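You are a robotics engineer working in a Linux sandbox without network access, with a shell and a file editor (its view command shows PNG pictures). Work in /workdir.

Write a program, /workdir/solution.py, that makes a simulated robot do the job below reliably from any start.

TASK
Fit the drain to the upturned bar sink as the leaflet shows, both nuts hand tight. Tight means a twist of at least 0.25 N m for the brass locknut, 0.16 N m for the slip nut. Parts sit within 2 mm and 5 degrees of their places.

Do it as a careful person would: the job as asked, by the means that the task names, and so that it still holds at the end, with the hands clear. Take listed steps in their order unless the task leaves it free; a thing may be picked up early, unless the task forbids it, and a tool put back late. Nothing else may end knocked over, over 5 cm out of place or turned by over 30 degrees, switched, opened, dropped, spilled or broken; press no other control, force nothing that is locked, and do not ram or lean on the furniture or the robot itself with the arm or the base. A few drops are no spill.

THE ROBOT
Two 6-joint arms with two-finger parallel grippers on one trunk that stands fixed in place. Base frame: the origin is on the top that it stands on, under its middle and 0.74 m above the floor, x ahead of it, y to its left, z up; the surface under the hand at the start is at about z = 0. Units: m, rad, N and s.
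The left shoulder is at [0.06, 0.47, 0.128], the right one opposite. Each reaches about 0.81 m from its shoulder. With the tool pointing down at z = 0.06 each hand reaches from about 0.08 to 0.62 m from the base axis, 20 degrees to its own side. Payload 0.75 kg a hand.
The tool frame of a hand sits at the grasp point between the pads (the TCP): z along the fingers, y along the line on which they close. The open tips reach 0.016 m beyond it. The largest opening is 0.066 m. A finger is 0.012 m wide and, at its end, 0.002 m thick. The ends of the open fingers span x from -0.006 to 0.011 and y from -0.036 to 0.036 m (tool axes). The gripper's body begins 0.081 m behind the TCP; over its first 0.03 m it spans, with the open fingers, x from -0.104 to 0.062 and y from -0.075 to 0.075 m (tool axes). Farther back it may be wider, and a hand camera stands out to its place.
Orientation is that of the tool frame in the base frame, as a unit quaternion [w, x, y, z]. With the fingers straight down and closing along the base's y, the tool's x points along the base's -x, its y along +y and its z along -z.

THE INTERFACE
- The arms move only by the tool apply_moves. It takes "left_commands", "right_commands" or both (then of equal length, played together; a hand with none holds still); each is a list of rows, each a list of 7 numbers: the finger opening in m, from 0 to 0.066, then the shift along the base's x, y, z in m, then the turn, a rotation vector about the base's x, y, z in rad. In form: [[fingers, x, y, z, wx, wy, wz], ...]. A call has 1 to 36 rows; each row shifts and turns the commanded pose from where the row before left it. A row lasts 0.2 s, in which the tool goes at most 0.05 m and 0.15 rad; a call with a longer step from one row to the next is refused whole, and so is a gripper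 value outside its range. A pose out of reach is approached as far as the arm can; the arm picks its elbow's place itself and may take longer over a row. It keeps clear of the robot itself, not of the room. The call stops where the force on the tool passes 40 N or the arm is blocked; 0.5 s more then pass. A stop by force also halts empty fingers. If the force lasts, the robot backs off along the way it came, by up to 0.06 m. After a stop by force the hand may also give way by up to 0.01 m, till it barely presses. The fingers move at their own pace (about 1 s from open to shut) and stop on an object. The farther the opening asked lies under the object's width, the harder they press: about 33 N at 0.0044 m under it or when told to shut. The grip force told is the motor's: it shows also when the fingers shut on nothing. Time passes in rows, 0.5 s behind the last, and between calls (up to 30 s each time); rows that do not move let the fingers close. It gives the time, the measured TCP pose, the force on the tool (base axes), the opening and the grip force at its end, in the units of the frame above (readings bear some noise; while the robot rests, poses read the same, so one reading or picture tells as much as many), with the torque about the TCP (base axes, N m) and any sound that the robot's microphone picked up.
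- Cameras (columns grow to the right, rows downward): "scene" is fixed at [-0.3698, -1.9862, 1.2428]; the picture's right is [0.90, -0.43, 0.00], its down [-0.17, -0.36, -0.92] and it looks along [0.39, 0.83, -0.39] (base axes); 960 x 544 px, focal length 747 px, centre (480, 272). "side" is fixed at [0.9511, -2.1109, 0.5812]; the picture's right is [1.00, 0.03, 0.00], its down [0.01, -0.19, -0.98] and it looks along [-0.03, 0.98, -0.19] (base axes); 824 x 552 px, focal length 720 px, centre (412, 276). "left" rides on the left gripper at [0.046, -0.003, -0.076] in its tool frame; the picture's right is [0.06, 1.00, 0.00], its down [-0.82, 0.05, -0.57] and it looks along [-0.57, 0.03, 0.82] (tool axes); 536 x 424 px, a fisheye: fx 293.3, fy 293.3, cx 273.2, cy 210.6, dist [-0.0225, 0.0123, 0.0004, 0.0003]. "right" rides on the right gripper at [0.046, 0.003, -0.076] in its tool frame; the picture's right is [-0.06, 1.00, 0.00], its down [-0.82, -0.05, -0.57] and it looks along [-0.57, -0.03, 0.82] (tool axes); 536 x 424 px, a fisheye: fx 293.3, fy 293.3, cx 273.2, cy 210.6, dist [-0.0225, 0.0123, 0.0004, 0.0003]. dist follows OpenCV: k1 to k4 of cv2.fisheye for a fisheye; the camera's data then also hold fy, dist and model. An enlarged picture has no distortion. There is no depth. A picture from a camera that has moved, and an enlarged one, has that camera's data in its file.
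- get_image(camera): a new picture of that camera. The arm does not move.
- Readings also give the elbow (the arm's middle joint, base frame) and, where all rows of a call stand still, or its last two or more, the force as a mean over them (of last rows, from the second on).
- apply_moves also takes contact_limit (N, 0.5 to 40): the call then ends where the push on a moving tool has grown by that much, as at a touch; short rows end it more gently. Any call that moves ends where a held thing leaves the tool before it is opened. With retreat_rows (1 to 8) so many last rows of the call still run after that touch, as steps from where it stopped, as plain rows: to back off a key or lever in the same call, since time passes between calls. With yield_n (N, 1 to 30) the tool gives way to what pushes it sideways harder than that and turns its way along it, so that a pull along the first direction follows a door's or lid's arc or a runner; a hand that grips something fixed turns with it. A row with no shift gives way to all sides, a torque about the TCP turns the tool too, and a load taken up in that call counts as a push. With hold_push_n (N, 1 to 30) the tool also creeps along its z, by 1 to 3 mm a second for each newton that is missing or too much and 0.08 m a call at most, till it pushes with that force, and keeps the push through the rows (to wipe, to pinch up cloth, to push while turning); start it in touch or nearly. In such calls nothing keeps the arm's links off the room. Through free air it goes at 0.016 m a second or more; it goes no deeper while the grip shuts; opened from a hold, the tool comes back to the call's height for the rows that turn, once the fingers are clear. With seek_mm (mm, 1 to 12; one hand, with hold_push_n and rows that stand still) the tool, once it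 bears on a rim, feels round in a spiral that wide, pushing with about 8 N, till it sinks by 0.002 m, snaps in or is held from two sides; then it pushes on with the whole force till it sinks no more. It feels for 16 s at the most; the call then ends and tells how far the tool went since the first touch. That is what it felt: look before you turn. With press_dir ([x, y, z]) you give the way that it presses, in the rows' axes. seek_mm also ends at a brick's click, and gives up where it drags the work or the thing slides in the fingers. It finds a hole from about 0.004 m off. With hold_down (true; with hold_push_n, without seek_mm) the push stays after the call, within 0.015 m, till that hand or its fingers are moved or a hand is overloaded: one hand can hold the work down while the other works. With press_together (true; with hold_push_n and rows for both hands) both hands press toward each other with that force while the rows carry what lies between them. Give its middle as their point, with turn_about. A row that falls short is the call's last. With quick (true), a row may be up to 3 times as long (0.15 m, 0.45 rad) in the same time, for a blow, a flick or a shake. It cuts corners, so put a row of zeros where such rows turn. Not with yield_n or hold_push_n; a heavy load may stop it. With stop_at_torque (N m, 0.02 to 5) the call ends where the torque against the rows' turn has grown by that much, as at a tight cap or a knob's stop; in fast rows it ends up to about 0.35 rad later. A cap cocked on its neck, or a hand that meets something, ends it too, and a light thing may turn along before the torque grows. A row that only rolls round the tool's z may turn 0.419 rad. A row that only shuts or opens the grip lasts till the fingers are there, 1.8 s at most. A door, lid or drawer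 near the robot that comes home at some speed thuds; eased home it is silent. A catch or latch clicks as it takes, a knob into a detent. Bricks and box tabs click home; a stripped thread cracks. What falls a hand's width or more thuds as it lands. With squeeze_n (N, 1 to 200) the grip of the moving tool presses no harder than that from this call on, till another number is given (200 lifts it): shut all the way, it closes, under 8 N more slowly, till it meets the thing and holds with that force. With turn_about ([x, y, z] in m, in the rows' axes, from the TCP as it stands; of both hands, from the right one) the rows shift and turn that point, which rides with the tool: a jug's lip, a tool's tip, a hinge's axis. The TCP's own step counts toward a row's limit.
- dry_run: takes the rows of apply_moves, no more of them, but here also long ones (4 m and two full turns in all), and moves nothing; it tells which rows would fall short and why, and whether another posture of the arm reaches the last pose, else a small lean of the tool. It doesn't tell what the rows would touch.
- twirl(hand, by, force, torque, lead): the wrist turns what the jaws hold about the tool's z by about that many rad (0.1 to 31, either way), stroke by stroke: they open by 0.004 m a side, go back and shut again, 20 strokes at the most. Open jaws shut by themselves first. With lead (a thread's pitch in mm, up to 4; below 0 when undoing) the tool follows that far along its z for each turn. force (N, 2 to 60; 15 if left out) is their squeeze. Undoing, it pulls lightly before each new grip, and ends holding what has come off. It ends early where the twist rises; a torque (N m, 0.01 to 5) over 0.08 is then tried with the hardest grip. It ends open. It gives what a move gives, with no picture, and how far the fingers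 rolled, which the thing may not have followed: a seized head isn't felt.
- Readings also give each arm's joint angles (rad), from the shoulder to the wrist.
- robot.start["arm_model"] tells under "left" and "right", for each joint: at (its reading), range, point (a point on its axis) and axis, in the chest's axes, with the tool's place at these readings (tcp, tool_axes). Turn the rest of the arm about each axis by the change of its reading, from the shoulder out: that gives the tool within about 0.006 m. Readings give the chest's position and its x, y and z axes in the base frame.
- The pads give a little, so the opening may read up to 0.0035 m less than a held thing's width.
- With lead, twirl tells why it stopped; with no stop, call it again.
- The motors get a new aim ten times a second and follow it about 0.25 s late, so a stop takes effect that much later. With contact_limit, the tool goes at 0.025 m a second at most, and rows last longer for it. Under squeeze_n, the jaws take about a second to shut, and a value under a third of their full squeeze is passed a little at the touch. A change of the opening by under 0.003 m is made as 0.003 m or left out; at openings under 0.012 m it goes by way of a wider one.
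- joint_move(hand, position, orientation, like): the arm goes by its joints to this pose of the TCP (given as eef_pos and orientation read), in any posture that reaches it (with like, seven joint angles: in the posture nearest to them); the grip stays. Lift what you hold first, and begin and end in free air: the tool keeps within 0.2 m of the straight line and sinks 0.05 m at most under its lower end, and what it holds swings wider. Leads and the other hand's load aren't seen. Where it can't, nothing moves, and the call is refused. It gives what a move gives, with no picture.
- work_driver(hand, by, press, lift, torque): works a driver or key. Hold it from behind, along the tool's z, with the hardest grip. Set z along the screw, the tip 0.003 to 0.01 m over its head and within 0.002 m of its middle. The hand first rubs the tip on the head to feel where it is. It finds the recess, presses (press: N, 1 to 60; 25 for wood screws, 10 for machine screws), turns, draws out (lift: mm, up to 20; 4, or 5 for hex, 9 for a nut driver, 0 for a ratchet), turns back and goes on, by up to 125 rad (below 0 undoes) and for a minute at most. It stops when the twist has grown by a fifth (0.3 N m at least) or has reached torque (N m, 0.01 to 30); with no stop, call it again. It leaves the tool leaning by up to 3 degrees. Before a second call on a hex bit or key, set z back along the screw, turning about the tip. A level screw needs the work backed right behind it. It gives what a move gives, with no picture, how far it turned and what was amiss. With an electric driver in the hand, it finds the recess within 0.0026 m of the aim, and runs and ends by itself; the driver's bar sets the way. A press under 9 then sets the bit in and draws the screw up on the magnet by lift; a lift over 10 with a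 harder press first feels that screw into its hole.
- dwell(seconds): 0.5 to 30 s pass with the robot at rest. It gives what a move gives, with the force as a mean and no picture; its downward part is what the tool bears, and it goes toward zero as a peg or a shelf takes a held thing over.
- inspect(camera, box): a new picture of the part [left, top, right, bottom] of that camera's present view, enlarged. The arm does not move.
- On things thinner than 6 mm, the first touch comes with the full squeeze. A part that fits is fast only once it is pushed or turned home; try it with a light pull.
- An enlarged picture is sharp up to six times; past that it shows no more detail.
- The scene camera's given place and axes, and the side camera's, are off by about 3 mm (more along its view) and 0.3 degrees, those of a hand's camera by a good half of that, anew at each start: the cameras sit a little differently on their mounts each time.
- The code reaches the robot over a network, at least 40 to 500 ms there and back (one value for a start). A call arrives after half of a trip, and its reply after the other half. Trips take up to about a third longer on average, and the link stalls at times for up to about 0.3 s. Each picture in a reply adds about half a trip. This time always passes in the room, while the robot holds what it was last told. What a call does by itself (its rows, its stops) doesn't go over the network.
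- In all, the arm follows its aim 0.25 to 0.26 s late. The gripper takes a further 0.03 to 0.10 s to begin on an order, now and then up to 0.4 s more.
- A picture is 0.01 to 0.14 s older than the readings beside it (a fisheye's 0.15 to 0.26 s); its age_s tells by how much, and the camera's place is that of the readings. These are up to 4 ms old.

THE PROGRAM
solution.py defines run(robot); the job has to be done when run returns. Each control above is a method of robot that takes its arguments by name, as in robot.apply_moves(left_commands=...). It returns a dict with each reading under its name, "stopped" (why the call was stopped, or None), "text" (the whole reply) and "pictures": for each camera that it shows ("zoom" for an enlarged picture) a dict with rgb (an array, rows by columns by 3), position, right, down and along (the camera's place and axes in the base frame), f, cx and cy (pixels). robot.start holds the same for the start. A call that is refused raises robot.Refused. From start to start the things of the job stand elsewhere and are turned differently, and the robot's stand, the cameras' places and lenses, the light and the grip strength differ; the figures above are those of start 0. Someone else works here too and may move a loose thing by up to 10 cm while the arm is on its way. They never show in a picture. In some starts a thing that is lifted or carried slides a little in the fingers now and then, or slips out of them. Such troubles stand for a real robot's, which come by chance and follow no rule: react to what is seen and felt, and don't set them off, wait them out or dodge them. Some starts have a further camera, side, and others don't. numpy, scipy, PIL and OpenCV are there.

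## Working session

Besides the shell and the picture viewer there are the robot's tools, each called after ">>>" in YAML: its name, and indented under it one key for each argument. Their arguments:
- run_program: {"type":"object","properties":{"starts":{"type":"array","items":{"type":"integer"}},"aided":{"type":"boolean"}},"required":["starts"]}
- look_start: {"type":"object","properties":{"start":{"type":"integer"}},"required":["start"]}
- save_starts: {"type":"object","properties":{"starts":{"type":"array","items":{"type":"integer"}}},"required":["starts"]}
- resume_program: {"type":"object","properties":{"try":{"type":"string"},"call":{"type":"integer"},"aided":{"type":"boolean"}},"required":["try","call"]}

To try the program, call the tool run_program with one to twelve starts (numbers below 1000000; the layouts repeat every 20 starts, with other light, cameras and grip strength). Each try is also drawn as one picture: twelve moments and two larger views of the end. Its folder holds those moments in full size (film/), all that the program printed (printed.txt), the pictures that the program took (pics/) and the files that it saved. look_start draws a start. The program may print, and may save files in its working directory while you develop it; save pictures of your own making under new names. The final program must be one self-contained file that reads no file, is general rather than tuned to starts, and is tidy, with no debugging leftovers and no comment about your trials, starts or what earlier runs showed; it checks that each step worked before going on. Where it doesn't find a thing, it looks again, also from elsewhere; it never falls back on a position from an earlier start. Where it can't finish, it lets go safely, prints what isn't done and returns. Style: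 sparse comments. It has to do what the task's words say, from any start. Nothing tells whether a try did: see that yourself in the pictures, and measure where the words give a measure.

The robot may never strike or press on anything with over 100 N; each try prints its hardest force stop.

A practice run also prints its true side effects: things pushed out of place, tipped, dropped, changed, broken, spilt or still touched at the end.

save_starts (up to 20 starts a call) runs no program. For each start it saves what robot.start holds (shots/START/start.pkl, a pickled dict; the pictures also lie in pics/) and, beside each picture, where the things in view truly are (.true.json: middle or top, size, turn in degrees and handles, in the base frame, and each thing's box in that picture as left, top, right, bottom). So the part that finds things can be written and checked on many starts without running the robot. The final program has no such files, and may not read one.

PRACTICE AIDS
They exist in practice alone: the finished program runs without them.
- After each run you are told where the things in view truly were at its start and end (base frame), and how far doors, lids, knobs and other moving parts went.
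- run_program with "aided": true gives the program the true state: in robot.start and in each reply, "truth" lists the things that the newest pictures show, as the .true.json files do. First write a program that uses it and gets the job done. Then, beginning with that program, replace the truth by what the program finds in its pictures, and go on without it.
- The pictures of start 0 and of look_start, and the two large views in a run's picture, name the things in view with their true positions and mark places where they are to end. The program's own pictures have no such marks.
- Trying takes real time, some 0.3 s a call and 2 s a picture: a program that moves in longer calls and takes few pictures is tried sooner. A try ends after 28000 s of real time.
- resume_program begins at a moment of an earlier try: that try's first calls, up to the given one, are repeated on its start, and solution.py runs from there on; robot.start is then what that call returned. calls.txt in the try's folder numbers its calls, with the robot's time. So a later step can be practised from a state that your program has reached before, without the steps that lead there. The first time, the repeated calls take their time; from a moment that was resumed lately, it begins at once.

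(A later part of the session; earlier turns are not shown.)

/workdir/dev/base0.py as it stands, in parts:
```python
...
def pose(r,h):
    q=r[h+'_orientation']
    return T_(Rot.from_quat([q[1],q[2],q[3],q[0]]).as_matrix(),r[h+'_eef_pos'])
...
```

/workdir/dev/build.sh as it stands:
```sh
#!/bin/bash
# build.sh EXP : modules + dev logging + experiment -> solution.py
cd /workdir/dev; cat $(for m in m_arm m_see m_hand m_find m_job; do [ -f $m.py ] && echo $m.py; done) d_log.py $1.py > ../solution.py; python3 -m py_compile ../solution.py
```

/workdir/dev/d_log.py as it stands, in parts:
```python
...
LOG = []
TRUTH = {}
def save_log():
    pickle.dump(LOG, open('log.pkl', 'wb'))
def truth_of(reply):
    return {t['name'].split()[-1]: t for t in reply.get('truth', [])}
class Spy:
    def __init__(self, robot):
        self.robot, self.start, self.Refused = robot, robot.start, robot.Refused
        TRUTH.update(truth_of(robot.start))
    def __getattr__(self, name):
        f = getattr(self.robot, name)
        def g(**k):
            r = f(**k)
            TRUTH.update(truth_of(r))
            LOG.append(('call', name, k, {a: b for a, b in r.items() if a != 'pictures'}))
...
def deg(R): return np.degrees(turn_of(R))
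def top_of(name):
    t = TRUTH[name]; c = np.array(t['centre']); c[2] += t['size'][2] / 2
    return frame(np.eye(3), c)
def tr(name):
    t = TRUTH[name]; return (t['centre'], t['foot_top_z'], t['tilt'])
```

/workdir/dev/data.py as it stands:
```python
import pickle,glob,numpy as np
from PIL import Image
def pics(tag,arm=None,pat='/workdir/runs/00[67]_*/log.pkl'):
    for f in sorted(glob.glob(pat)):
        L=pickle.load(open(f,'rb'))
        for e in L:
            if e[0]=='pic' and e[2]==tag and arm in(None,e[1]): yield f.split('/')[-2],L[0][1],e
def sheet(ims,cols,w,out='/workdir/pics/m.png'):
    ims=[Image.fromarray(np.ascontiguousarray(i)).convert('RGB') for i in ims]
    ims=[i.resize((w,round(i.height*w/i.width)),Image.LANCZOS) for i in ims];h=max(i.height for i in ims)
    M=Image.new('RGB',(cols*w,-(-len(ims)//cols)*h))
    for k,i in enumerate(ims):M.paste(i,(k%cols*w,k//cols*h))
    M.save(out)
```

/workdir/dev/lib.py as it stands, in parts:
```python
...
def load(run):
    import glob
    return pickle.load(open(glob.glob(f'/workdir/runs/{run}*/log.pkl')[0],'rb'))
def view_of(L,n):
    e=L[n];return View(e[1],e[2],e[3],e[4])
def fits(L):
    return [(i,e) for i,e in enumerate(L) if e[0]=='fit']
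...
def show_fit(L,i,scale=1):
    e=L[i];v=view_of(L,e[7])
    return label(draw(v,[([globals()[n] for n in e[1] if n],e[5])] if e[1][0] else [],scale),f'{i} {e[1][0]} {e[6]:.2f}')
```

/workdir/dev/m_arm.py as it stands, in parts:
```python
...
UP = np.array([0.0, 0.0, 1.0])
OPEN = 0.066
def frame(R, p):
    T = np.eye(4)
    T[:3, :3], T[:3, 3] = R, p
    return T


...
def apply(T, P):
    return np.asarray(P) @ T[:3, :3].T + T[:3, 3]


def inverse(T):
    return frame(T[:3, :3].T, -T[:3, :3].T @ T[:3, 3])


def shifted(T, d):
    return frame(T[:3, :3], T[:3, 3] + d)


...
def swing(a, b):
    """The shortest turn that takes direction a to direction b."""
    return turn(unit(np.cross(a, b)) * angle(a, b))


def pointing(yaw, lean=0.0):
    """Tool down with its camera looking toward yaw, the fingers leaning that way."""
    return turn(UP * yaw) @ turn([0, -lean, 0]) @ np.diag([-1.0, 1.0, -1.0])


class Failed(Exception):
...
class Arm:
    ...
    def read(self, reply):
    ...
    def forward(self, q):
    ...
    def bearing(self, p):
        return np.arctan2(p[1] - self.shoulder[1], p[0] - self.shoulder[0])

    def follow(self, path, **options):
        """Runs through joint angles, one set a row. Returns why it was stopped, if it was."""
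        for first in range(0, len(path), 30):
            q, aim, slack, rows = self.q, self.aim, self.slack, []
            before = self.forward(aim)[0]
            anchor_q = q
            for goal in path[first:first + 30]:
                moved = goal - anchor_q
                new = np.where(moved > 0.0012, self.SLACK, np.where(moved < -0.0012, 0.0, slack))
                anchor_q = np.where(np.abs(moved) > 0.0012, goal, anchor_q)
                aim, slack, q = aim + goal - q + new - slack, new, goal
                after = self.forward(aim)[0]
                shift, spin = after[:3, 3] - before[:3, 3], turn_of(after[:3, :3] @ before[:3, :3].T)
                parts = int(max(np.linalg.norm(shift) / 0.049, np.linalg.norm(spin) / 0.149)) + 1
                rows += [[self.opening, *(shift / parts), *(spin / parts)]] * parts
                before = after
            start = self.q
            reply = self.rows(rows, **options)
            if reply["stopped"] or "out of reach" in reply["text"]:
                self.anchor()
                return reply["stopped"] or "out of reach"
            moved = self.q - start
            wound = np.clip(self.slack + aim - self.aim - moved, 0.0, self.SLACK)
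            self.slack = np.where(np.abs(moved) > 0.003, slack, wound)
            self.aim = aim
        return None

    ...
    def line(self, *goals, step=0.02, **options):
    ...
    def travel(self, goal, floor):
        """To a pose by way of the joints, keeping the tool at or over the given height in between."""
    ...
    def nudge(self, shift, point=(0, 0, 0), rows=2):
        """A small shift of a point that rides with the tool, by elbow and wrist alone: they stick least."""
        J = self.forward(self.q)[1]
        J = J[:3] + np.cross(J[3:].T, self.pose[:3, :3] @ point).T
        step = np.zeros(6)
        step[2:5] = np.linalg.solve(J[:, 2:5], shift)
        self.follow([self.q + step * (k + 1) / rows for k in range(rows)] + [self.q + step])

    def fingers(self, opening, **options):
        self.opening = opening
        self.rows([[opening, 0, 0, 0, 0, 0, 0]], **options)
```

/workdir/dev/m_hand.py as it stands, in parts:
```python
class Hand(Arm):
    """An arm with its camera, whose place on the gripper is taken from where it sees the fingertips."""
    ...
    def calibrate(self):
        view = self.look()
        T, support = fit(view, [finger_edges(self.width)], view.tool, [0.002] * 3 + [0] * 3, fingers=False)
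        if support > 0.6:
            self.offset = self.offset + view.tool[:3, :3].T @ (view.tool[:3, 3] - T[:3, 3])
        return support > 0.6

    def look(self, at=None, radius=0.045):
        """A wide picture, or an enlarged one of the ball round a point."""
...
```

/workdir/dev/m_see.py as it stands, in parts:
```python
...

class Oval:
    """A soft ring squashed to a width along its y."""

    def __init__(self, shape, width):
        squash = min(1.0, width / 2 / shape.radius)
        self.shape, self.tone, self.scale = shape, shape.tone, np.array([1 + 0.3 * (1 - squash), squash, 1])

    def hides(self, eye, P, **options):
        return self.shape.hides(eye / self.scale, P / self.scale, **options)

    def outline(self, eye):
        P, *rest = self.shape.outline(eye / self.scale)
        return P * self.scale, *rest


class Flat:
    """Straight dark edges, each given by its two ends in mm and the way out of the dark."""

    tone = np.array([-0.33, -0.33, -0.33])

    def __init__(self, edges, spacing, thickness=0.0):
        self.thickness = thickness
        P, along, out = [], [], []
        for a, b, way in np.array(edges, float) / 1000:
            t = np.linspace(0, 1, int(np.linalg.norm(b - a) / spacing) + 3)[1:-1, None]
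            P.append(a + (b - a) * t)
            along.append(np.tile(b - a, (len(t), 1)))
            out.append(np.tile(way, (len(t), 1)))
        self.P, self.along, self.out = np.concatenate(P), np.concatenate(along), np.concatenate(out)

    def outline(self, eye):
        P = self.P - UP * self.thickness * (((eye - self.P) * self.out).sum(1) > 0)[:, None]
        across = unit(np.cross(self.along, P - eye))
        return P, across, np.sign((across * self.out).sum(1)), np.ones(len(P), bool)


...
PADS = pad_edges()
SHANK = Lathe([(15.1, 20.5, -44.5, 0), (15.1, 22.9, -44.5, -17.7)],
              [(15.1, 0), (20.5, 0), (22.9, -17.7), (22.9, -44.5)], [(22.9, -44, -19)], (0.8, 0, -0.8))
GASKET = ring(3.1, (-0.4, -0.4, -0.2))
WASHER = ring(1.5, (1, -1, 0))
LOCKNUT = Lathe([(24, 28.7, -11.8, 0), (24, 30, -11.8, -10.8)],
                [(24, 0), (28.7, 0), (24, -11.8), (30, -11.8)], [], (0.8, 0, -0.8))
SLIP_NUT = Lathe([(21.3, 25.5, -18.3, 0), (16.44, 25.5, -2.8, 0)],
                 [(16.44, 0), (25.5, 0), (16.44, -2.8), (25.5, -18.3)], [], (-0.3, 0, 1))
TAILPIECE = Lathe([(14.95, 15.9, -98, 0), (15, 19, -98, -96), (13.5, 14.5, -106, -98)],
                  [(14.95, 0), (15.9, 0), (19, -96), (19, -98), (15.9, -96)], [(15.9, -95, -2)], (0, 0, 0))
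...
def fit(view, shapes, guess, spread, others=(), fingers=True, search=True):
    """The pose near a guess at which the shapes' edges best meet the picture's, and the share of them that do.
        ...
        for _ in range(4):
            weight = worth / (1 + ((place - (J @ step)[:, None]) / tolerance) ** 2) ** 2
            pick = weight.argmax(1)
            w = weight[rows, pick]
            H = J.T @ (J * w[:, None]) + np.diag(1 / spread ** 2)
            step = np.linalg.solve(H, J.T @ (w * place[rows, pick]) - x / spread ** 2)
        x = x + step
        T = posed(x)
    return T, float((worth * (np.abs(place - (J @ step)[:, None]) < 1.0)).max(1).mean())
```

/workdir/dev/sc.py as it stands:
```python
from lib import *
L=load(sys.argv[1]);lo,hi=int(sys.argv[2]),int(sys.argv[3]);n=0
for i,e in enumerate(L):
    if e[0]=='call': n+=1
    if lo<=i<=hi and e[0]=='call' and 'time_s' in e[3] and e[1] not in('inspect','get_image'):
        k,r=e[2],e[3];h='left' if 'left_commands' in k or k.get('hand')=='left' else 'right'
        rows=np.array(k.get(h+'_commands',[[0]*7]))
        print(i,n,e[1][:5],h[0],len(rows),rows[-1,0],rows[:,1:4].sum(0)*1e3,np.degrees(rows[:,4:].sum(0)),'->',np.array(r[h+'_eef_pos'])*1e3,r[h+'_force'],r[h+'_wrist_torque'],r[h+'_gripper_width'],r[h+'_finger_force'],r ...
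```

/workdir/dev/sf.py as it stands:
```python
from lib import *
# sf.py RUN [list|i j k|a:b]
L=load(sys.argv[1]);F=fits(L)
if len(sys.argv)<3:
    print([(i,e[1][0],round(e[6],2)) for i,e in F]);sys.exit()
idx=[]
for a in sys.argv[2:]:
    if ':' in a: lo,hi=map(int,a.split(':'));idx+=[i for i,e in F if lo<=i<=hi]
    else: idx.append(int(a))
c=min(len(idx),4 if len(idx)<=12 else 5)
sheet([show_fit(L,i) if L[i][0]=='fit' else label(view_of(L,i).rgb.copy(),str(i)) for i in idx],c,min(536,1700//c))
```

View /workdir/pics/m.png

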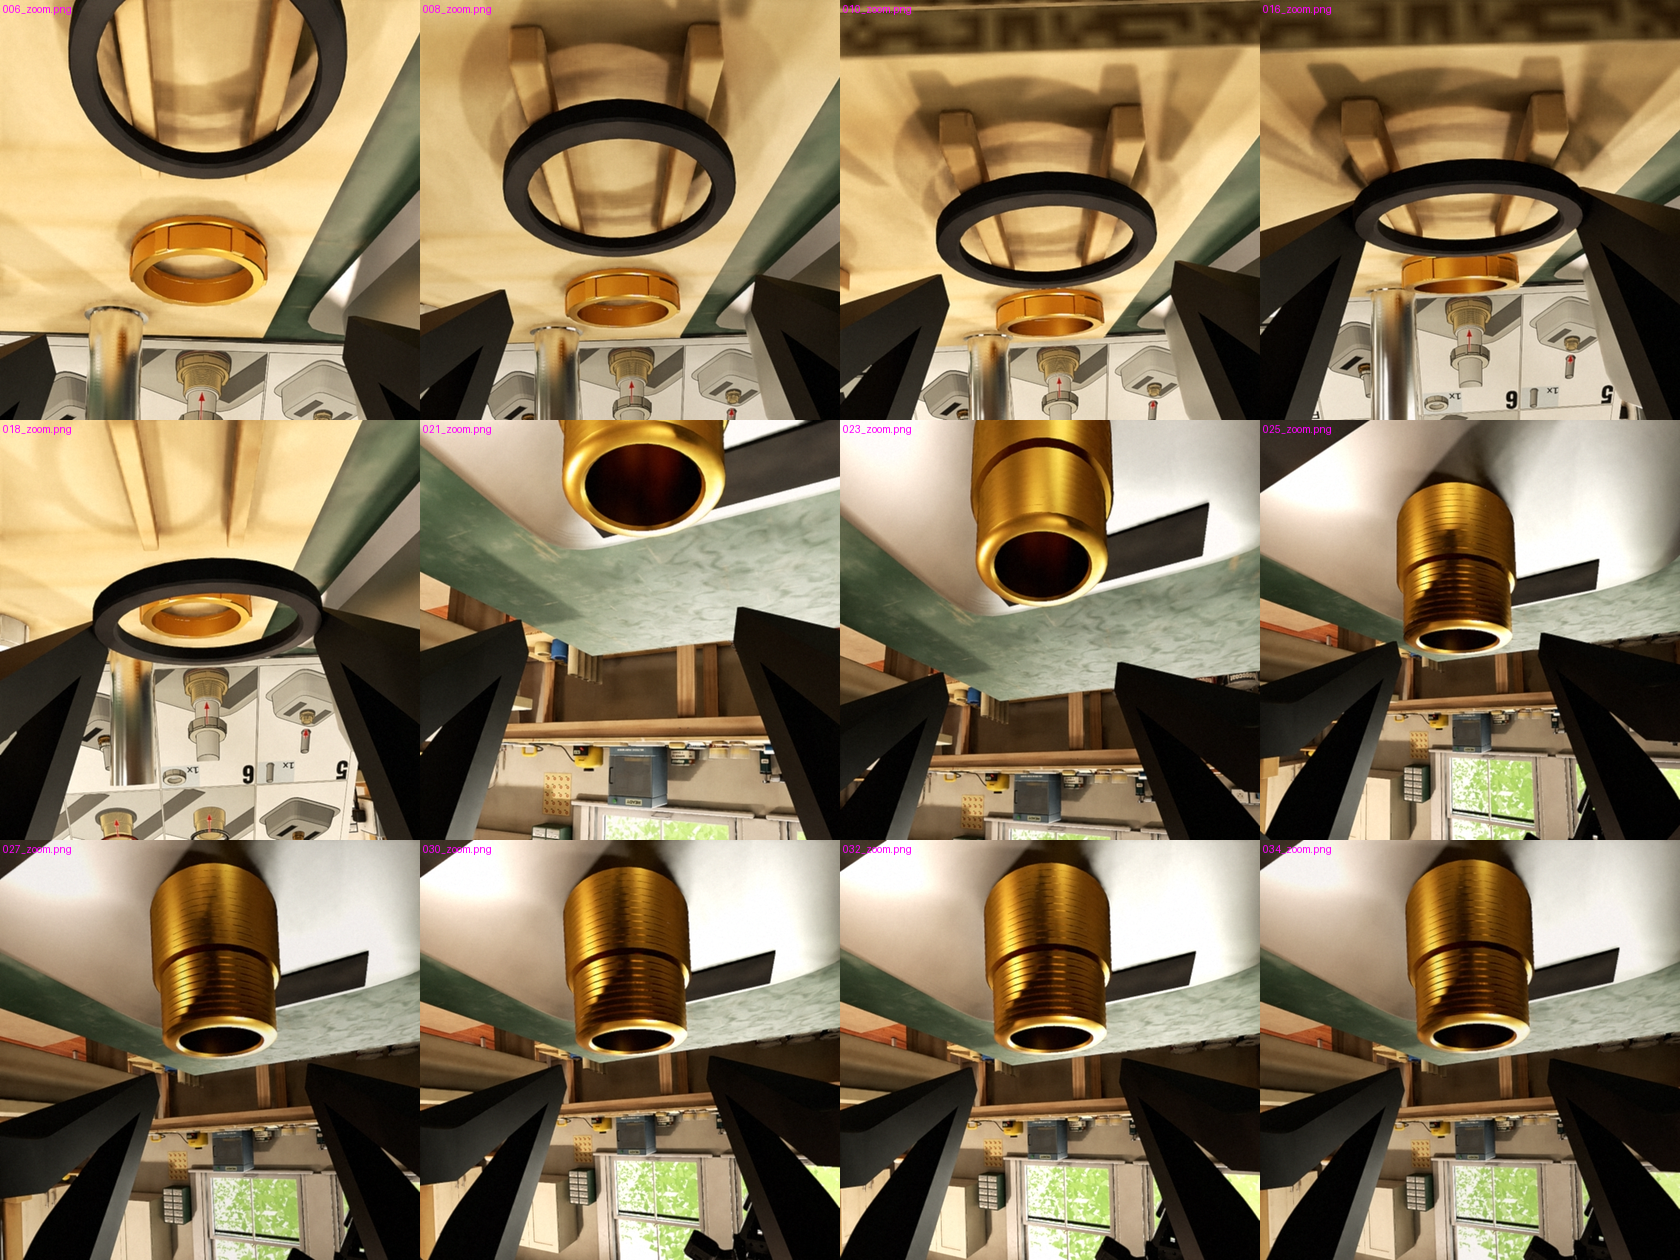

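```bash
cd /workdir/dev
python3 - <<'EOF'
s=open('m_see.py').read()
a=s.index('class Oval');b=s.index('class Flat')
s=s[:a]+s[b:]
s=s.replace('''    return T, float((worth * (np.abs(place - (J @ step)[:, None]) < 1.0)).max(1).mean())''','''    return T, float((worth * (np.abs(place - (J @ step)[:, None]) < 1.0)).max(1).sum() / max(len(J), 60))''')
open('m_see.py','w').write(s)
s=open('m_arm.py').read()
s=s.replace('''        for first in range(0, len(path), 30):
            q, aim, slack, rows = self.q, self.aim, self.slack, []
            before = self.forward(aim)[0]
            anchor_q = q
            for goal in path[first:first + 30]:
''','''        path = list(path)
        while path:
            q, aim, slack, rows = self.q, self.aim, self.slack, []
            before = self.forward(aim)[0]
            anchor_q = q
            while path and len(rows) < 30:
                goal = path.pop(0)
''')
open('m_arm.py','w').write(s)
s=open('d_log.py').read()
s+='''
def main(job):
    def run(robot):
        try: job(Spy(robot))
        except Failed as e: print('FAILED', e)
        finally: save_log()
    return run
'''
open('d_log.py','w').write(s)
EOF
cat > e6.py <<'EOF'


class Part:
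    def __init__(self, name, shape, inset, dip, opening=OPEN, wall=0.0, squeeze=12):
        self.name, self.shape, self.inset, self.dip, self.opening, self.wall, self.squeeze = name, shape, inset, dip, opening, wall, squeeze

    def grip(self, T, yaw, lean):
        R = swing(UP, T[:3, 2]) @ pointing(yaw, lean)
        x = 0.003 + 0.002 * lean
        z = 0.016 - (self.dip - self.inset - (0.0083 - x) * np.sin(lean)) / np.cos(lean)
        return frame(R, T[:3, 3] - T[:3, 2] * self.inset - R @ [x, self.wall, z])

P = dict(gasket=Part('gasket', GASKET, .0015, .0055, 0.024, 0.0271), washer=Part('washer', WASHER, .001, .006),
         locknut=Part('locknut', LOCKNUT, .004, .0095), tailpiece=Part('tailpiece', TAILPIECE, .035, .045, 0.05), nut=Part('nut', SLIP_NUT, .007, .015))

def need(s, least, what):
    if s < least: raise Failed(f'{what} {s:.2f}')

def pick(h, part, T, yaw, lean):
    shape = part.shape
    h.fingers(part.opening, squeeze_n=200)
    for k, gap in enumerate((0.04, 0.018, 0.006)):
        G = shifted(part.grip(T, yaw, lean), T[:3, 2] * (gap + part.dip))
        h.travel(G, 0.2) if k == 0 else h.line(G)
        if k == 0:
            T, s = fit(h.look(), [shape], T, [.008] * 2 + [.004, .05, .05, 0])
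        T, s = fit(h.look(apply(T, UP * shape.foot / 2), max(0.045, -0.65 * shape.foot)), [shape], T, [.003] * 3 + [.04, .04, 0])
        G = part.grip(T, yaw, lean); E = G[:3, 3] - h.pose[:3, 3]
        print('  aim', E * 1e3, deg(G[:3, :3] @ h.pose[:3, :3].T), round(s, 2)); need(s, 0.4, 'aim')
    if part.dip > 0.02: h.line(shifted(G, T[:3, 2] * 0.008), step=0.008)
    for k in range(8):
        h.line(shifted(G, T[:3, 2] * max(0, (h.pose[:3, 3] - G[:3, 3]) @ T[:3, 2] - 0.004)), step=0.003)
        if (h.pose[:3, 3] - G[:3, 3]) @ T[:3, 2] < 0.001: break
    print('  down', k, (G[:3, 3] - h.pose[:3, 3]) * 1e3, h.force)
    H = inverse(h.pose) @ T
    h.fingers(0.0, squeeze_n=part.squeeze)
    h.line(shifted(h.pose, T[:3, 2] * 0.04), step=0.01)
    return held(h, shape, H)

def held(h, shape, H):
    T, s = fit(h.look(apply(h.pose @ H, UP * shape.foot / 2), max(0.045, -0.65 * shape.foot)), [shape], h.pose @ H, [.002] * 3 + [.05, .05, 0])
    H = inverse(h.pose) @ T
    print('  held', H[:3, 3] * 1e3, np.degrees(np.arcsin(H[:2, 2])), round(s, 2), 'w', h.width, 'f', h.grip); need(s, 0.35, 'held')
    return H

def over(h, S, H, height):
    T = h.pose @ H
    R = swing(T[:3, 2], S[:3, 2]) @ h.pose[:3, :3]
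    return frame(R, apply(S, UP * height) - R @ H[:3, 3])

def both(h, shape, S, H, on=()):
    v = h.look(apply(S, [0, 0, -0.01]), 0.06)
    T, s = fit(v, [shape], h.pose @ H, [.001] * 3 + [.02, .02, 0], [(SHANK, S)])
    S, s2 = fit(v, [PADS, SHANK], S, [.002] * 3 + [.015] * 3, [(shape, T)] + [(x, shifted(S, S[:3, 2] * z)) for x, z in on])
    H = inverse(h.pose) @ T; E = inverse(S) @ T
    print('  rel', E[:3, 3] * 1e3, np.degrees(E[:2, 2]), round(s, 2), round(s2, 2), 'H', H[:3, 3] * 1e3, 'S', S[:3, 3] * 1e3, h.force)
    need(s, 0.3, 'part'); need(s2, 0.3, 'sink')
    return S, H, E

def job(robot):
    R = Hand(robot, 'right'); L = Hand(robot, 'left')
    R.calibrate(); L.calibrate(); robot.get_image(camera='scene')
    p = np.array([0.3, 0.47, 0.28]); L.travel(frame(pointing(0), p), 0.28); L.look()
    S = top_of('sink'); yawS = R.bearing(S[:3, 3])
    lean = next(l for l in np.arange(0, 1, 0.05) if np.linalg.norm(S[:3, 3] + UP * 0.04 - 0.2 * pointing(yawS, l)[:, 2] - R.shoulder) < 0.578)
    print('lean', np.degrees(lean)); on = []
    for name, heights in (('gasket', (0.02, 0.012, 0.005)), ('washer', (0.02, 0.012, 0.006, 0, -0.006, -0.012)), ('locknut', (0.02, 0.012, 0.006, 0, -0.006, -0.012, -0.016))):
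        part = P[name]; shape = part.shape
        T = top_of(name); yaw = np.radians(TRUTH['board']['yaw'] + 90) + {'gasket': 1.57, 'washer': 0, 'locknut': 0.3}[name]
        print(name)
        H = pick(R, part, T, yaw, lean)
        G = frame(pointing(yawS, lean), [0, 0, 0]); G[:3, 3] = S[:3, 3] + UP * (0.035 - shape.foot) - G[:3, :3] @ H[:3, 3]
        R.travel(G, 0.2); H = held(R, shape, H)
        S, s = fit(R.look(), [PADS, SHANK], S, [.008] * 3 + [.05] * 3, [(shape, R.pose @ H)]); print('  sink', S[:3, 3] * 1e3, deg(S[:3, :3]), round(s, 2))
        for z in heights:
            R.line(over(R, S, H, z - shape.foot), step=0.003)
            S, H, E = both(R, shape, S, H, on)
            for _ in range(3):
                if z > 0.007 or np.hypot(*E[:2, 3]) < (0.0007 if z == heights[-1] else 0.0015): break
                need(0.005, np.hypot(*E[:2, 3]), 'far')
                R.nudge(-S[:3, :2] @ E[:2, 3], H[:3, 3]); print('   nudge', end='')
                S, H, E = both(R, shape, S, H, on)
        R.fingers(part.opening if name != 'gasket' else 0.016)
        R.line(shifted(R.pose, UP * (0.19 - R.pose[2, 3]))); R.look(S[:3, 3], 0.06); print(tr(name), tr('sink'))
        on = [(GASKET, -0.041), (WASHER, -0.039)]
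    p = np.array([0.25, -0.4, 0.25]); R.travel(frame(pointing(0.3), p), 0.22)
run = main(job)
EOF
./build.sh e6
```

```text
(no output)
```

>>> run_program:
  starts: [0,13]
  aided: true

```text
start 0: the program crashed; ended at 2 s after 5 calls; force stops 0; side effects: none; picture: runs/013_start0/film.png
truly, at the start (base frame, m): drain gasket middle [0.285, -0.182, 0.023], turned -87.0 degrees; friction washer middle [0.289, -0.278, 0.022], turned -87.0 degrees; flanged tailpiece middle [0.46, -0.223, 0.058], turned -87.0 degrees; brass locknut middle [0.4, -0.145, 0.019], turned 95.0 degrees; slip nut middle [0.434, -0.305, 0.022], turned -133.0 degrees; drain parts board middle [0.37, -0.227, 0.01], turned -87.0 degrees; sink drain leaflet middle [0.628, -0.242, 0.133], turned -90.0 degrees
truly, at the end (base frame, m): drain gasket middle [0.285, -0.182, 0.023], turned -87.0 degrees; friction washer middle [0.289, -0.278, 0.022], turned -87.0 degrees; flanged tailpiece middle [0.46, -0.223, 0.058], turned -87.0 degrees; brass locknut middle [0.4, -0.145, 0.019], turned 95.0 degrees; slip nut middle [0.434, -0.305, 0.022], turned -133.0 degrees; drain parts board middle [0.37, -0.227, 0.01], turned -87.0 degrees; sink drain leaflet middle [0.628, -0.242, 0.133], turned -90.0 degrees
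Traceback (most recent call last):
  File "solution.py", line 556, in run
    try: job(Spy(robot))
         ~~~^^^^^^^^^^^^
  File "solution.py", line 623, in job
    S = top_of('sink'); yawS = R.bearing(S[:3, 3])
  File "solution.py", line 549, in top_of
    t = TRUTH[name]; c = np.array(t['centre']); c[2] += t['size'][2] / 2
        ~~~~~^^^^^^
KeyError: 'sink'

start 13: the program ran to its end; ended at 81 s after 84 calls; force stops 0; side effects: none; picture: runs/013_start13/film.png
truly, at the start (base frame, m): drain gasket middle [0.261, -0.074, 0.023], turned -86.0 degrees; friction washer middle [0.268, -0.17, 0.022], turned -86.0 degrees; flanged tailpiece middle [0.437, -0.11, 0.058], turned -86.0 degrees; brass locknut middle [0.359, -0.067, 0.019], turned -86.0 degrees; slip nut middle [0.394, -0.194, 0.022], turned 92.0 degrees; upturned bar sink middle [0.352, 0.14, 0.076], turned -90.0 degrees; drain parts board middle [0.348, -0.116, 0.01], turned -86.0 degrees; sink drain leaflet middle [0.605, -0.097, 0.133], turned -87.0 degrees
truly, at the end (base frame, m): drain gasket middle [0.353, 0.14, 0.108], turned -113.0 degrees; friction washer middle [0.353, 0.141, 0.112], turned -25.0 degrees; flanged tailpiece middle [0.437, -0.111, 0.058], turned -86.0 degrees; brass locknut middle [0.328, -0.08, 0.019], turned -88.0 degrees; slip nut middle [0.393, -0.195, 0.022], turned 92.0 degrees; drain parts board middle [0.347, -0.117, 0.01], turned -86.0 degrees; upturned bar sink middle [0.352, 0.14, 0.076], turned -90.0 degrees; sink drain leaflet middle [0.605, -0.097, 0.133], turned -87.0 degrees
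lean 45.836623610465864
gasket
  aim [  8.2   4.7 -41.7] [ 0.8  0.9 -0.9] 0.65
  aim [  1.8   2.  -21.6] [ 0.1 -0.3  0.3] 0.65
  aim [ -0.2   0.5 -11.1] [-0.7 -0.2 -0.1] 0.57
  down 3 [0.5 0.2 1.8] [-2.1 -1.9  2.9]
  held [ 1.5 26.5  8.7] [-45.7   0.3] 0.47 w 0.0061 f 13.8
  held [ 2.  26.3  7.5] [-45.3   0.5] 0.58 w 0.0061 f 14.0
  sink [350.1 142.  156.3] [ 2.1  3.2 -2.8] 0.69
  rel [-0.3  2.8 27.4] [0.1 0.3] 0.52 0.68 H [ 2.2 26.2  8. ] S [350.6 142.  156.9] [-5.5 -7.9  0. ]
  rel [-0.8  2.1 11.5] [0.6 0.8] 0.53 0.68 H [ 2.1 26.   7.9] S [351.8 140.3 156.5] [ 8.4 15.9  3.8]
  rel [-1.   1.6 11.3] [ 0.5 -0.3] 0.5 0.7 H [ 2.3 26.1  8.2] S [352.2 139.8 156.4] [ 8.9 14.9  3.8]
   nudge  rel [ 0.1 -0.9 10.6] [-0.4  0.2] 0.51 0.75 H [ 2.2 25.7  8.1] S [352.3 139.6 156.1] [-0.2  0.4 -3.3]
   nudge  rel [ 0.4 -1.  10.8] [-0.4  0.2] 0.54 0.75 H [ 2.1 25.8  7.9] S [352.3 140.1 156.4] [ 6.3 11.1  2.2]
   nudge  rel [-0.6 -0.5 11.4] [ 0.2 -0.1] 0.5 0.74 H [ 2. 26.  8.] S [352.3 140.  156.8] [ 2.4  5.2 -0.8]
([0.353, 0.14, 0.108], [0.105, 0.11], 0) ([0.352, 0.14, 0.076], [0.0, 0.151], 0)
washer
  aim [ -6.5  -4.6 -62.7] [ 1.5  2.9 -0.4] 0.81
  aim [ -0.1  -2.  -25.9] [-0.   0.6  0. ] 0.67
  aim [ 1.6 -0.2 -8.4] [-0.4 -0.4  0. ] 0.6
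  down 1 [-0.4  1.4  0.7] [-1.1 -6.5  1.8]
  held [ 3.5 -0.1 10.9] [-46.8  -0.4] 0.49 w 0.0593 f 9.6
  held [ 3.2  0.2 10.8] [-46.6  -0.5] 0.53 w 0.0593 f 10.1
  sink [349.  141.8 154.8] [ 1.9  3.5 -3.2] 0.66
  rel [-0.3  4.3 14.3] [0.1 0.9] 0.55 0.65 H [ 3.1 -0.1 10.3] S [350.6 140.3 154. ] [ 7.7 16.1  2.1]
  rel [-1.2  0.8 13.1] [ 0.4 -0.7] 0.51 0.7 H [3.5 0.7 9.9] S [350.6 139.  154.1] [ 7.7 15.9  1. ]
  rel [ 1.   0.2 10.7] [-0.9 -1.5] 0.57 0.73 H [ 3.4  0.1 10.8] S [351.  139.1 154. ] [2.7 4.4 2.9]
  rel [ 0.4 -0.3  7.4] [-0.1  0.5] 0.54 0.72 H [ 3.4  0.1 11.1] S [350.9 139.3 153.8] [ -7.1 -12.8  -2.8]
  rel [-0.3 -0.9 -4.2] [0.4 0.6] 0.57 0.75 H [ 3.3  0.2 10.5] S [351.8 138.6 153.6] [0.5 1.6 3.3]
  rel [-0.5  0.1 -9.2] [ 0. -0.] 0.55 0.72 H [ 3.5  0.1 10.3] S [352.3 138.2 153.5] [1.9 0.8 3.7]
([0.353, 0.141, 0.112], [0.11, 0.113], 0) ([0.352, 0.14, 0.076], [0.0, 0.151], 0)
locknut
  aim [ -7.2  -3.3 -67.2] [ 1.5  4.2 -0.3] 0.8
  aim [  1.2  -0.9 -28.1] [-0.1  0.7 -0. ] 0.62
  aim [ -0.5   0.2 -14.7] [-0.2 -0.3  0.1] 0.63
  down 3 [0.2 0.4 1.2] [ 0.2 -2.4  4.4]
  held [ 0.5 -0.1  9.5] [-48.8  -3.7] 0.2 w 0.0171 f 0.0
FAILED held 0.20
```

```bash
cd /workdir/dev && python3 sf.py 013_start13 | tr -d "'" | tail -c 700; python3 - <<'EOF'
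from lib import *
L=load('013_start13');F=fits(L)
idx=[F[5][0],F[12][0],F[-8][0]]+[i for i,e in F[-4:]]
V=[i for i,e in enumerate(L) if e[0]=='view']
sheet([show_fit(L,i) for i in idx]+[view_of(L,V[-6]).rgb],4,430)
EOF
python3 sc.py 013_start13 150 200 | tail -12
```

```text
 0.52), (50, PADS, 0.68), (54, GASKET, 0.53), (55, PADS, 0.68), (59, GASKET, 0.5), (60, PADS, 0.7), (64, GASKET, 0.51), (65, PADS, 0.75), (69, GASKET, 0.54), (70, PADS, 0.75), (74, GASKET, 0.5), (75, PADS, 0.74), (84, WASHER, 0.84), (87, WASHER, 0.81), (91, WASHER, 0.67), (95, WASHER, 0.6), (102, WASHER, 0.49), (106, WASHER, 0.53), (109, PADS, 0.66), (113, WASHER, 0.55), (114, PADS, 0.65), (118, WASHER, 0.51), (119, PADS, 0.7), (123, WASHER, 0.57), (124, PADS, 0.73), (128, WASHER, 0.54), (129, PADS, 0.72), (133, WASHER, 0.57), (134, PADS, 0.75), (138, WASHER, 0.55), (139, PADS, 0.72), (148, LOCKNUT, 0.71), (151, LOCKNUT, 0.8), (155, LOCKNUT, 0.62), (159, LOCKNUT, 0.63), (168, LOCKNUT, 0.2)]
152 74 apply r 3 0.066 [ -5.86  -5.33 -39.78] [ 1.55  4.2  -0.4 ] -> [349.2 -71.   56.6] [-0.9, 1.0, 2.5] [-0.11, -0.03, -0.19] 0.0661 0.1  
156 76 apply r 1 0.066 [  2.03  -1.85 -12.66] [-0.13  0.69 -0.06] -> [350.9 -73.3  43.1] [-0.5, 0.6, 2.9] [-0.14, -0.06, -0.21] 0.0661 0.0  
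160 78 apply r 2 0.066 [-1.47  0.78 -4.05] [-0.24 -0.28  0.29] -> [350.6 -73.6  37.2] [-0.9, 0.1, 2.9] [-0.15, -0.08, -0.23] 0.0661 0.0  
161 79 apply r 2 0.066 [ 0.43 -0.24 -3.89] [ 0.07 -0.45 -0.37] -> [351.1 -73.2  34. ] [1.3, 0.5, 2.8] [0.06, 0.08, 0.05] 0.0661 0.0  
162 80 apply r 2 0.066 [-0.56  0.03 -3.96] [-0.15 -0.07  0.06] -> [350.5 -73.7  30. ] [0.7, -0.4, 4.1] [0.01, 0.08, 0.01] 0.0661 0.1  
163 81 apply r 1 0.066 [-0.28  0.91 -1.58] [0.07 0.1  0.14] -> [350.2 -73.4  27.2] [0.2, -2.4, 4.4] [0.03, 0.03, 0.01] 0.0661 0.0  
164 82 apply r 1 0.0 [0. 0. 0.] [0. 0. 0.] -> [350.2 -71.9  27.8] [1.7, -0.9, 4.2] [0.18, 0.11, 0.16] 0.0429 9.4  {'squeeze_n': 12}
165 83 apply r 4 0.0 [ 4.89  0.83 58.42] [ 1.91 -0.86 -0.19] -> [350.2 -74.2  53. ] [0.8, 0.4, -0.2] [0.05, 0.11, 0.05] 0.0171 0.0 stopped in row 3 (right hand): the held thing left the tool; the commanded pose is now the measured one 
```

View /workdir/pics/m.png

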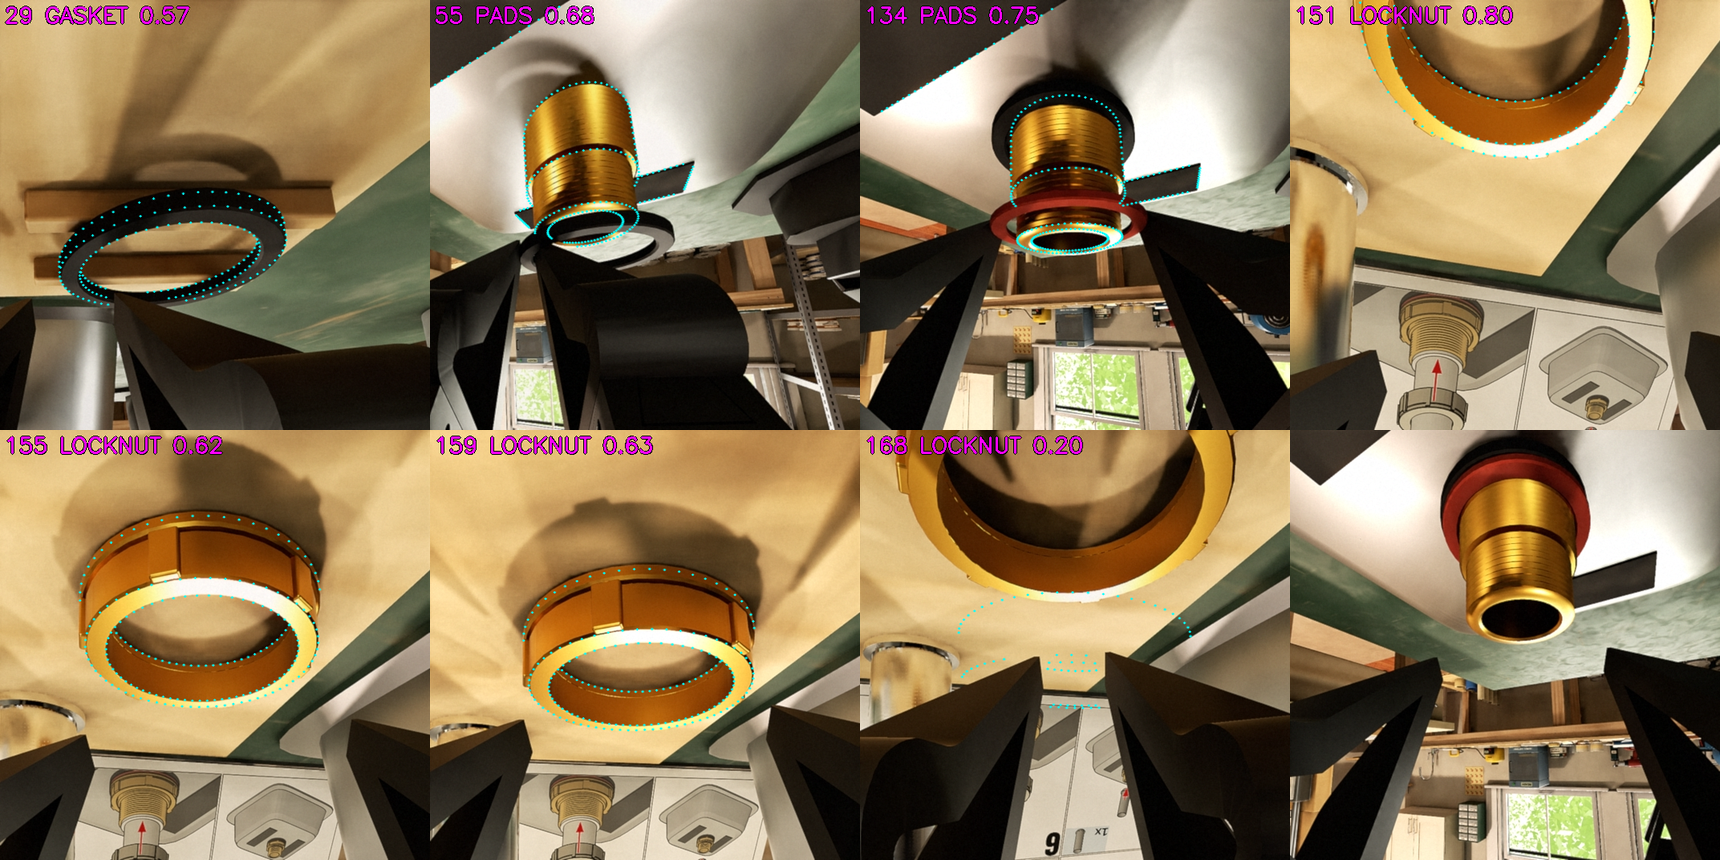

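```bash
cd /workdir/dev && sed -n 78,84p ../runs/013_start13/calls.txt | cut -c1-200; cat > ../solution.py <<'EOF'
import os
def run(robot):
    print(list(robot.start.keys()), list(robot.start['pictures']), os.getcwd(), os.path.exists('/workdir/dev/lib.py'))
    def tr(r): return [(t['centre'], t['yaw'], t['tilt']) for t in r['truth'] if 'locknut' in t['name']]
    print(tr(robot.inspect(camera='right', box=[130, 20, 410, 300])))
    for w in (0.062, 0.058, 0.054, 0.05):
        r = robot.apply_moves(right_commands=[[w, 0, 0, 0, 0, 0, 0]], squeeze_n=12)
        print(r['right_gripper_width'], r['right_finger_force'], tr(robot.inspect(camera='right', box=[130, 20, 410, 300])))
EOF
```

```text
78 73.3 s apply_moves
79 74.2 s apply_moves
80 75.2 s apply_moves
81 76.0 s apply_moves
82 79.0 s apply_moves
83 81.0 s apply_moves
84 81.1 s inspect
```

>>> resume_program:
  try: "013_start13"
  call: 81
  aided: true

```text
start 13: the program ran to its end; ended at 81 s after 9 calls; force stops 0; side effects: sink board is still touched; sink locknut is still touched; picture: runs/014_start13/film.png
truly, at the start (base frame, m): drain gasket middle [0.261, -0.074, 0.023], turned -86.0 degrees; friction washer middle [0.268, -0.17, 0.022], turned -86.0 degrees; flanged tailpiece middle [0.437, -0.11, 0.058], turned -86.0 degrees; brass locknut middle [0.359, -0.067, 0.019], turned -86.0 degrees; slip nut middle [0.394, -0.194, 0.022], turned 92.0 degrees; upturned bar sink middle [0.352, 0.14, 0.076], turned -90.0 degrees; drain parts board middle [0.348, -0.116, 0.01], turned -86.0 degrees; sink drain leaflet middle [0.605, -0.097, 0.133], turned -87.0 degrees
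truly, at the end (base frame, m): drain gasket middle [0.353, 0.14, 0.108], turned -113.0 degrees; friction washer middle [0.353, 0.141, 0.112], turned -25.0 degrees; flanged tailpiece middle [0.437, -0.111, 0.058], turned -86.0 degrees; brass locknut middle [0.33, -0.077, 0.019], turned -89.0 degrees; slip nut middle [0.394, -0.195, 0.022], turned 92.0 degrees; drain parts board middle [0.348, -0.117, 0.01], turned -86.0 degrees; upturned bar sink middle [0.352, 0.14, 0.076], turned -90.0 degrees; sink drain leaflet middle [0.605, -0.097, 0.133], turned -87.0 degrees
['stopped', 'text', 'time_s', 'left_eef_pos', 'left_orientation', 'left_force', 'left_wrist_torque', 'left_gripper_width', 'left_finger_force', 'left_joint angles', 'left_elbow', 'right_eef_pos', 'right_orientation', 'right_force', 'right_wrist_torque', 'right_gripper_width', 'right_finger_force', 'right_joint angles', 'right_elbow', "right joints allow a turn about the tool's z of", 'chest position', 'chest axes', 'head pan, tilt', 'truth', 'pictures', 'arm_model'] [] /workdir/runs/014_start13 True
[([0.33, -0.077, 0.019], -89.0, 0)]
0.0623 0.2 [([0.33, -0.077, 0.019], -89.0, 0)]
0.0581 0.2 [([0.33, -0.077, 0.019], -89.0, 0)]
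0.0551 0.0 [([0.33, -0.077, 0.019], -89.0, 0)]
0.049 1.0 [([0.33, -0.077, 0.019], -89.0, 0)]
```

```bash
cd /workdir/dev && cat > ../solution.py <<'EOF'
import pickle
def run(robot):
    L = pickle.load(open('/workdir/runs/013_start13/log.pkl', 'rb'))
    def tr(r): return [(t['centre'], t['yaw'], t['tilt']) for t in r['truth'] if 'locknut' in t['name']]
    print(robot.start['time_s'], tr(robot.inspect(camera='right', box=[130, 20, 410, 300])))
    for i in (160, 161, 162, 163):
        r = robot.apply_moves(**L[i][2])
        print(r['time_s'], r['right_eef_pos'], tr(robot.inspect(camera='right', box=[130, 20, 410, 300])))
EOF
```

```text
(no output)
```

>>> resume_program:
  try: "013_start13"
  call: 77
  aided: true

```text
start 13: the program ran to its end; ended at 77 s after 9 calls; force stops 0; side effects: sink board is still touched; picture: runs/015_start13/film.png
truly, at the start (base frame, m): drain gasket middle [0.261, -0.074, 0.023], turned -86.0 degrees; friction washer middle [0.268, -0.17, 0.022], turned -86.0 degrees; flanged tailpiece middle [0.437, -0.11, 0.058], turned -86.0 degrees; brass locknut middle [0.359, -0.067, 0.019], turned -86.0 degrees; slip nut middle [0.394, -0.194, 0.022], turned 92.0 degrees; upturned bar sink middle [0.352, 0.14, 0.076], turned -90.0 degrees; drain parts board middle [0.348, -0.116, 0.01], turned -86.0 degrees; sink drain leaflet middle [0.605, -0.097, 0.133], turned -87.0 degrees
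truly, at the end (base frame, m): drain gasket middle [0.353, 0.14, 0.108], turned -113.0 degrees; friction washer middle [0.353, 0.141, 0.112], turned -25.0 degrees; flanged tailpiece middle [0.437, -0.11, 0.058], turned -86.0 degrees; brass locknut middle [0.33, -0.077, 0.019], turned -89.0 degrees; slip nut middle [0.394, -0.194, 0.022], turned 92.0 degrees; drain parts board middle [0.348, -0.116, 0.01], turned -86.0 degrees; upturned bar sink middle [0.352, 0.14, 0.076], turned -90.0 degrees; sink drain leaflet middle [0.605, -0.097, 0.133], turned -87.0 degrees
72.2 [([0.33, -0.077, 0.019], -89.0, 0)]
73.3 [0.3505, -0.0736, 0.0373] [([0.33, -0.077, 0.019], -89.0, 0)]
74.4 [0.3511, -0.0733, 0.0339] [([0.33, -0.077, 0.019], -89.0, 0)]
75.5 [0.3507, -0.0735, 0.0305] [([0.33, -0.077, 0.019], -89.0, 0)]
76.4 [0.3504, -0.0736, 0.0273] [([0.33, -0.077, 0.019], -89.0, 0)]
```

```bash
cd /workdir/dev
python3 - <<'EOF'
s=open('d_log.py').read()
s=s.replace('''        TRUTH.update(truth_of(robot.start))
''','''        TRUTH.update(truth_of(robot.start))
        for h in ('left', 'right'):
            if h not in self.start['pictures']:
                r = robot.get_image(camera=h); self.start['pictures'][h] = r['pictures'][h]; TRUTH.update(truth_of(r))
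        LOG.append(('start', self.start))
''')
open('d_log.py','w').write(s)
s=open('e6.py').read()
s=s[:s.index('def job')]
s=s.replace("""    H = inverse(h.pose) @ T
    h.fingers(0.0""","""    T, s = fit(h.look(apply(T, UP * shape.foot / 2), max(0.045, -0.65 * shape.foot)), [shape], T, [.002] * 3 + [.04, .04, 0])
    if s < 0.35:
        print('  moved', s); h.line(shifted(h.pose, UP * 0.06)); h.look()
        return pick(h, part, top_of(part.name), yaw, lean)
    H = inverse(h.pose) @ T
    h.fingers(0.0""")
s=s.replace("""; need(s, 0.4, 'aim')""","""
        if s < 0.4:
            h.line(shifted(h.pose, UP * 0.04)); h.look(); part.tries = getattr(part, 'tries', 0) + 1; need(2, part.tries, 'aim')
            return pick(h, part, top_of(part.name), yaw, lean)""")
s+='''
def place(h, part, H, S, lean, heights, on, seat=0.0):
    shape = part.shape
    G = frame(pointing(h.bearing(S[:3, 3]), lean), [0, 0, 0]); G[:3, 3] = S[:3, 3] + UP * (heights[0] + 0.012 - shape.foot) - G[:3, :3] @ H[:3, 3]
    h.travel(G, G[2, 3]); H = held(h, shape, H)
    S, s = fit(h.look(), [PADS, SHANK], S, [.008] * 3 + [.05] * 3, [(shape, h.pose @ H)]); print('  sink', S[:3, 3] * 1e3, deg(S[:3, :3]), round(s, 2))
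    for z in heights:
        h.line(over(h, S, H, z - shape.foot), step=0.003)
        S, H, E = both(h, shape, S, H, on)
        for _ in range(3):
            if z > 0.007 or np.hypot(*E[:2, 3]) < (0.0007 if z == heights[-1] else 0.0015): break
            need(0.005, np.hypot(*E[:2, 3]), 'far')
            h.nudge(-S[:3, :2] @ E[:2, 3], H[:3, 3]); print('   nudge', end='')
            S, H, E = both(h, shape, S, H, on)
    return S

def lean_for(h, p):
    return next(l for l in np.arange(0, 1.2, 0.05) if np.linalg.norm(p - 0.2 * pointing(h.bearing(p), l)[:, 2] - h.shoulder) < 0.578)

def park(h):
    p = np.array([0.3, 0.44 * np.sign(h.shoulder[1]), 0.28]); h.travel(frame(pointing(0), p), 0.28)

def sink_of(h, S, on=()):
    S, s = fit(h.look(), [PADS, SHANK], S, [.008] * 3 + [.05] * 3, [(x, shifted(S, S[:3, 2] * z)) for x, z in on])
    return sink_fine(h, S, on)

def sink_fine(h, S, on=()):
    S, s = fit(h.look(apply(S, UP * -0.02), 0.075), [PADS, SHANK], S, [.002] * 3 + [.015] * 3, [(x, shifted(S, S[:3, 2] * z)) for x, z in on])
    E = inverse(S) @ h.pose
    print('  tool in sink', E[:3, 3] * 1e3, np.degrees(E[:2, 2]), round(s, 2), h.force); need(s, .3, 'sink')
    return S
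'''
open('x_job.py','w').write(s)
open('e7.py','w').write(s+'''
def job(robot):
    R = Hand(robot, 'right'); L = Hand(robot, 'left')
    R.calibrate(); L.calibrate()
    p = np.array([0.25, 0.17, 0.29]); L.travel(frame(pointing(L.bearing(p)), p), 0.29); L.look(); park(L)
    S = top_of('sink'); lean = lean_for(R, S[:3, 3] + UP * 0.04)
    print('lean', np.degrees(lean)); on = []
    for name, heights in (('gasket', (0.02, 0.012, 0.005)), ('washer', (0.02, 0.012, 0.006, 0, -0.006, -0.012)), ('locknut', (0.02, 0.012, 0.006, 0, -0.006, -0.012, -0.016))):
        part = P[name]
        T = top_of(name); yaw = np.radians(TRUTH['board']['yaw'] + 90) + {'gasket': 1.57, 'washer': 0, 'locknut': 0.3}[name]
        print(name)
        H = pick(R, part, T, yaw, lean)
        S = place(R, part, H, S, lean, heights, on)
        R.fingers(part.opening if name != 'gasket' else 0.016)
        R.line(shifted(R.pose, UP * (0.19 - R.pose[2, 3]))); R.look(S[:3, 3], 0.06); print(tr(name), tr('sink'))
        on = [(GASKET, -0.041), (WASHER, -0.039)]
    park(R)
run = main(job)
''')
EOF
./build.sh e7
```

```text
(no output)
```

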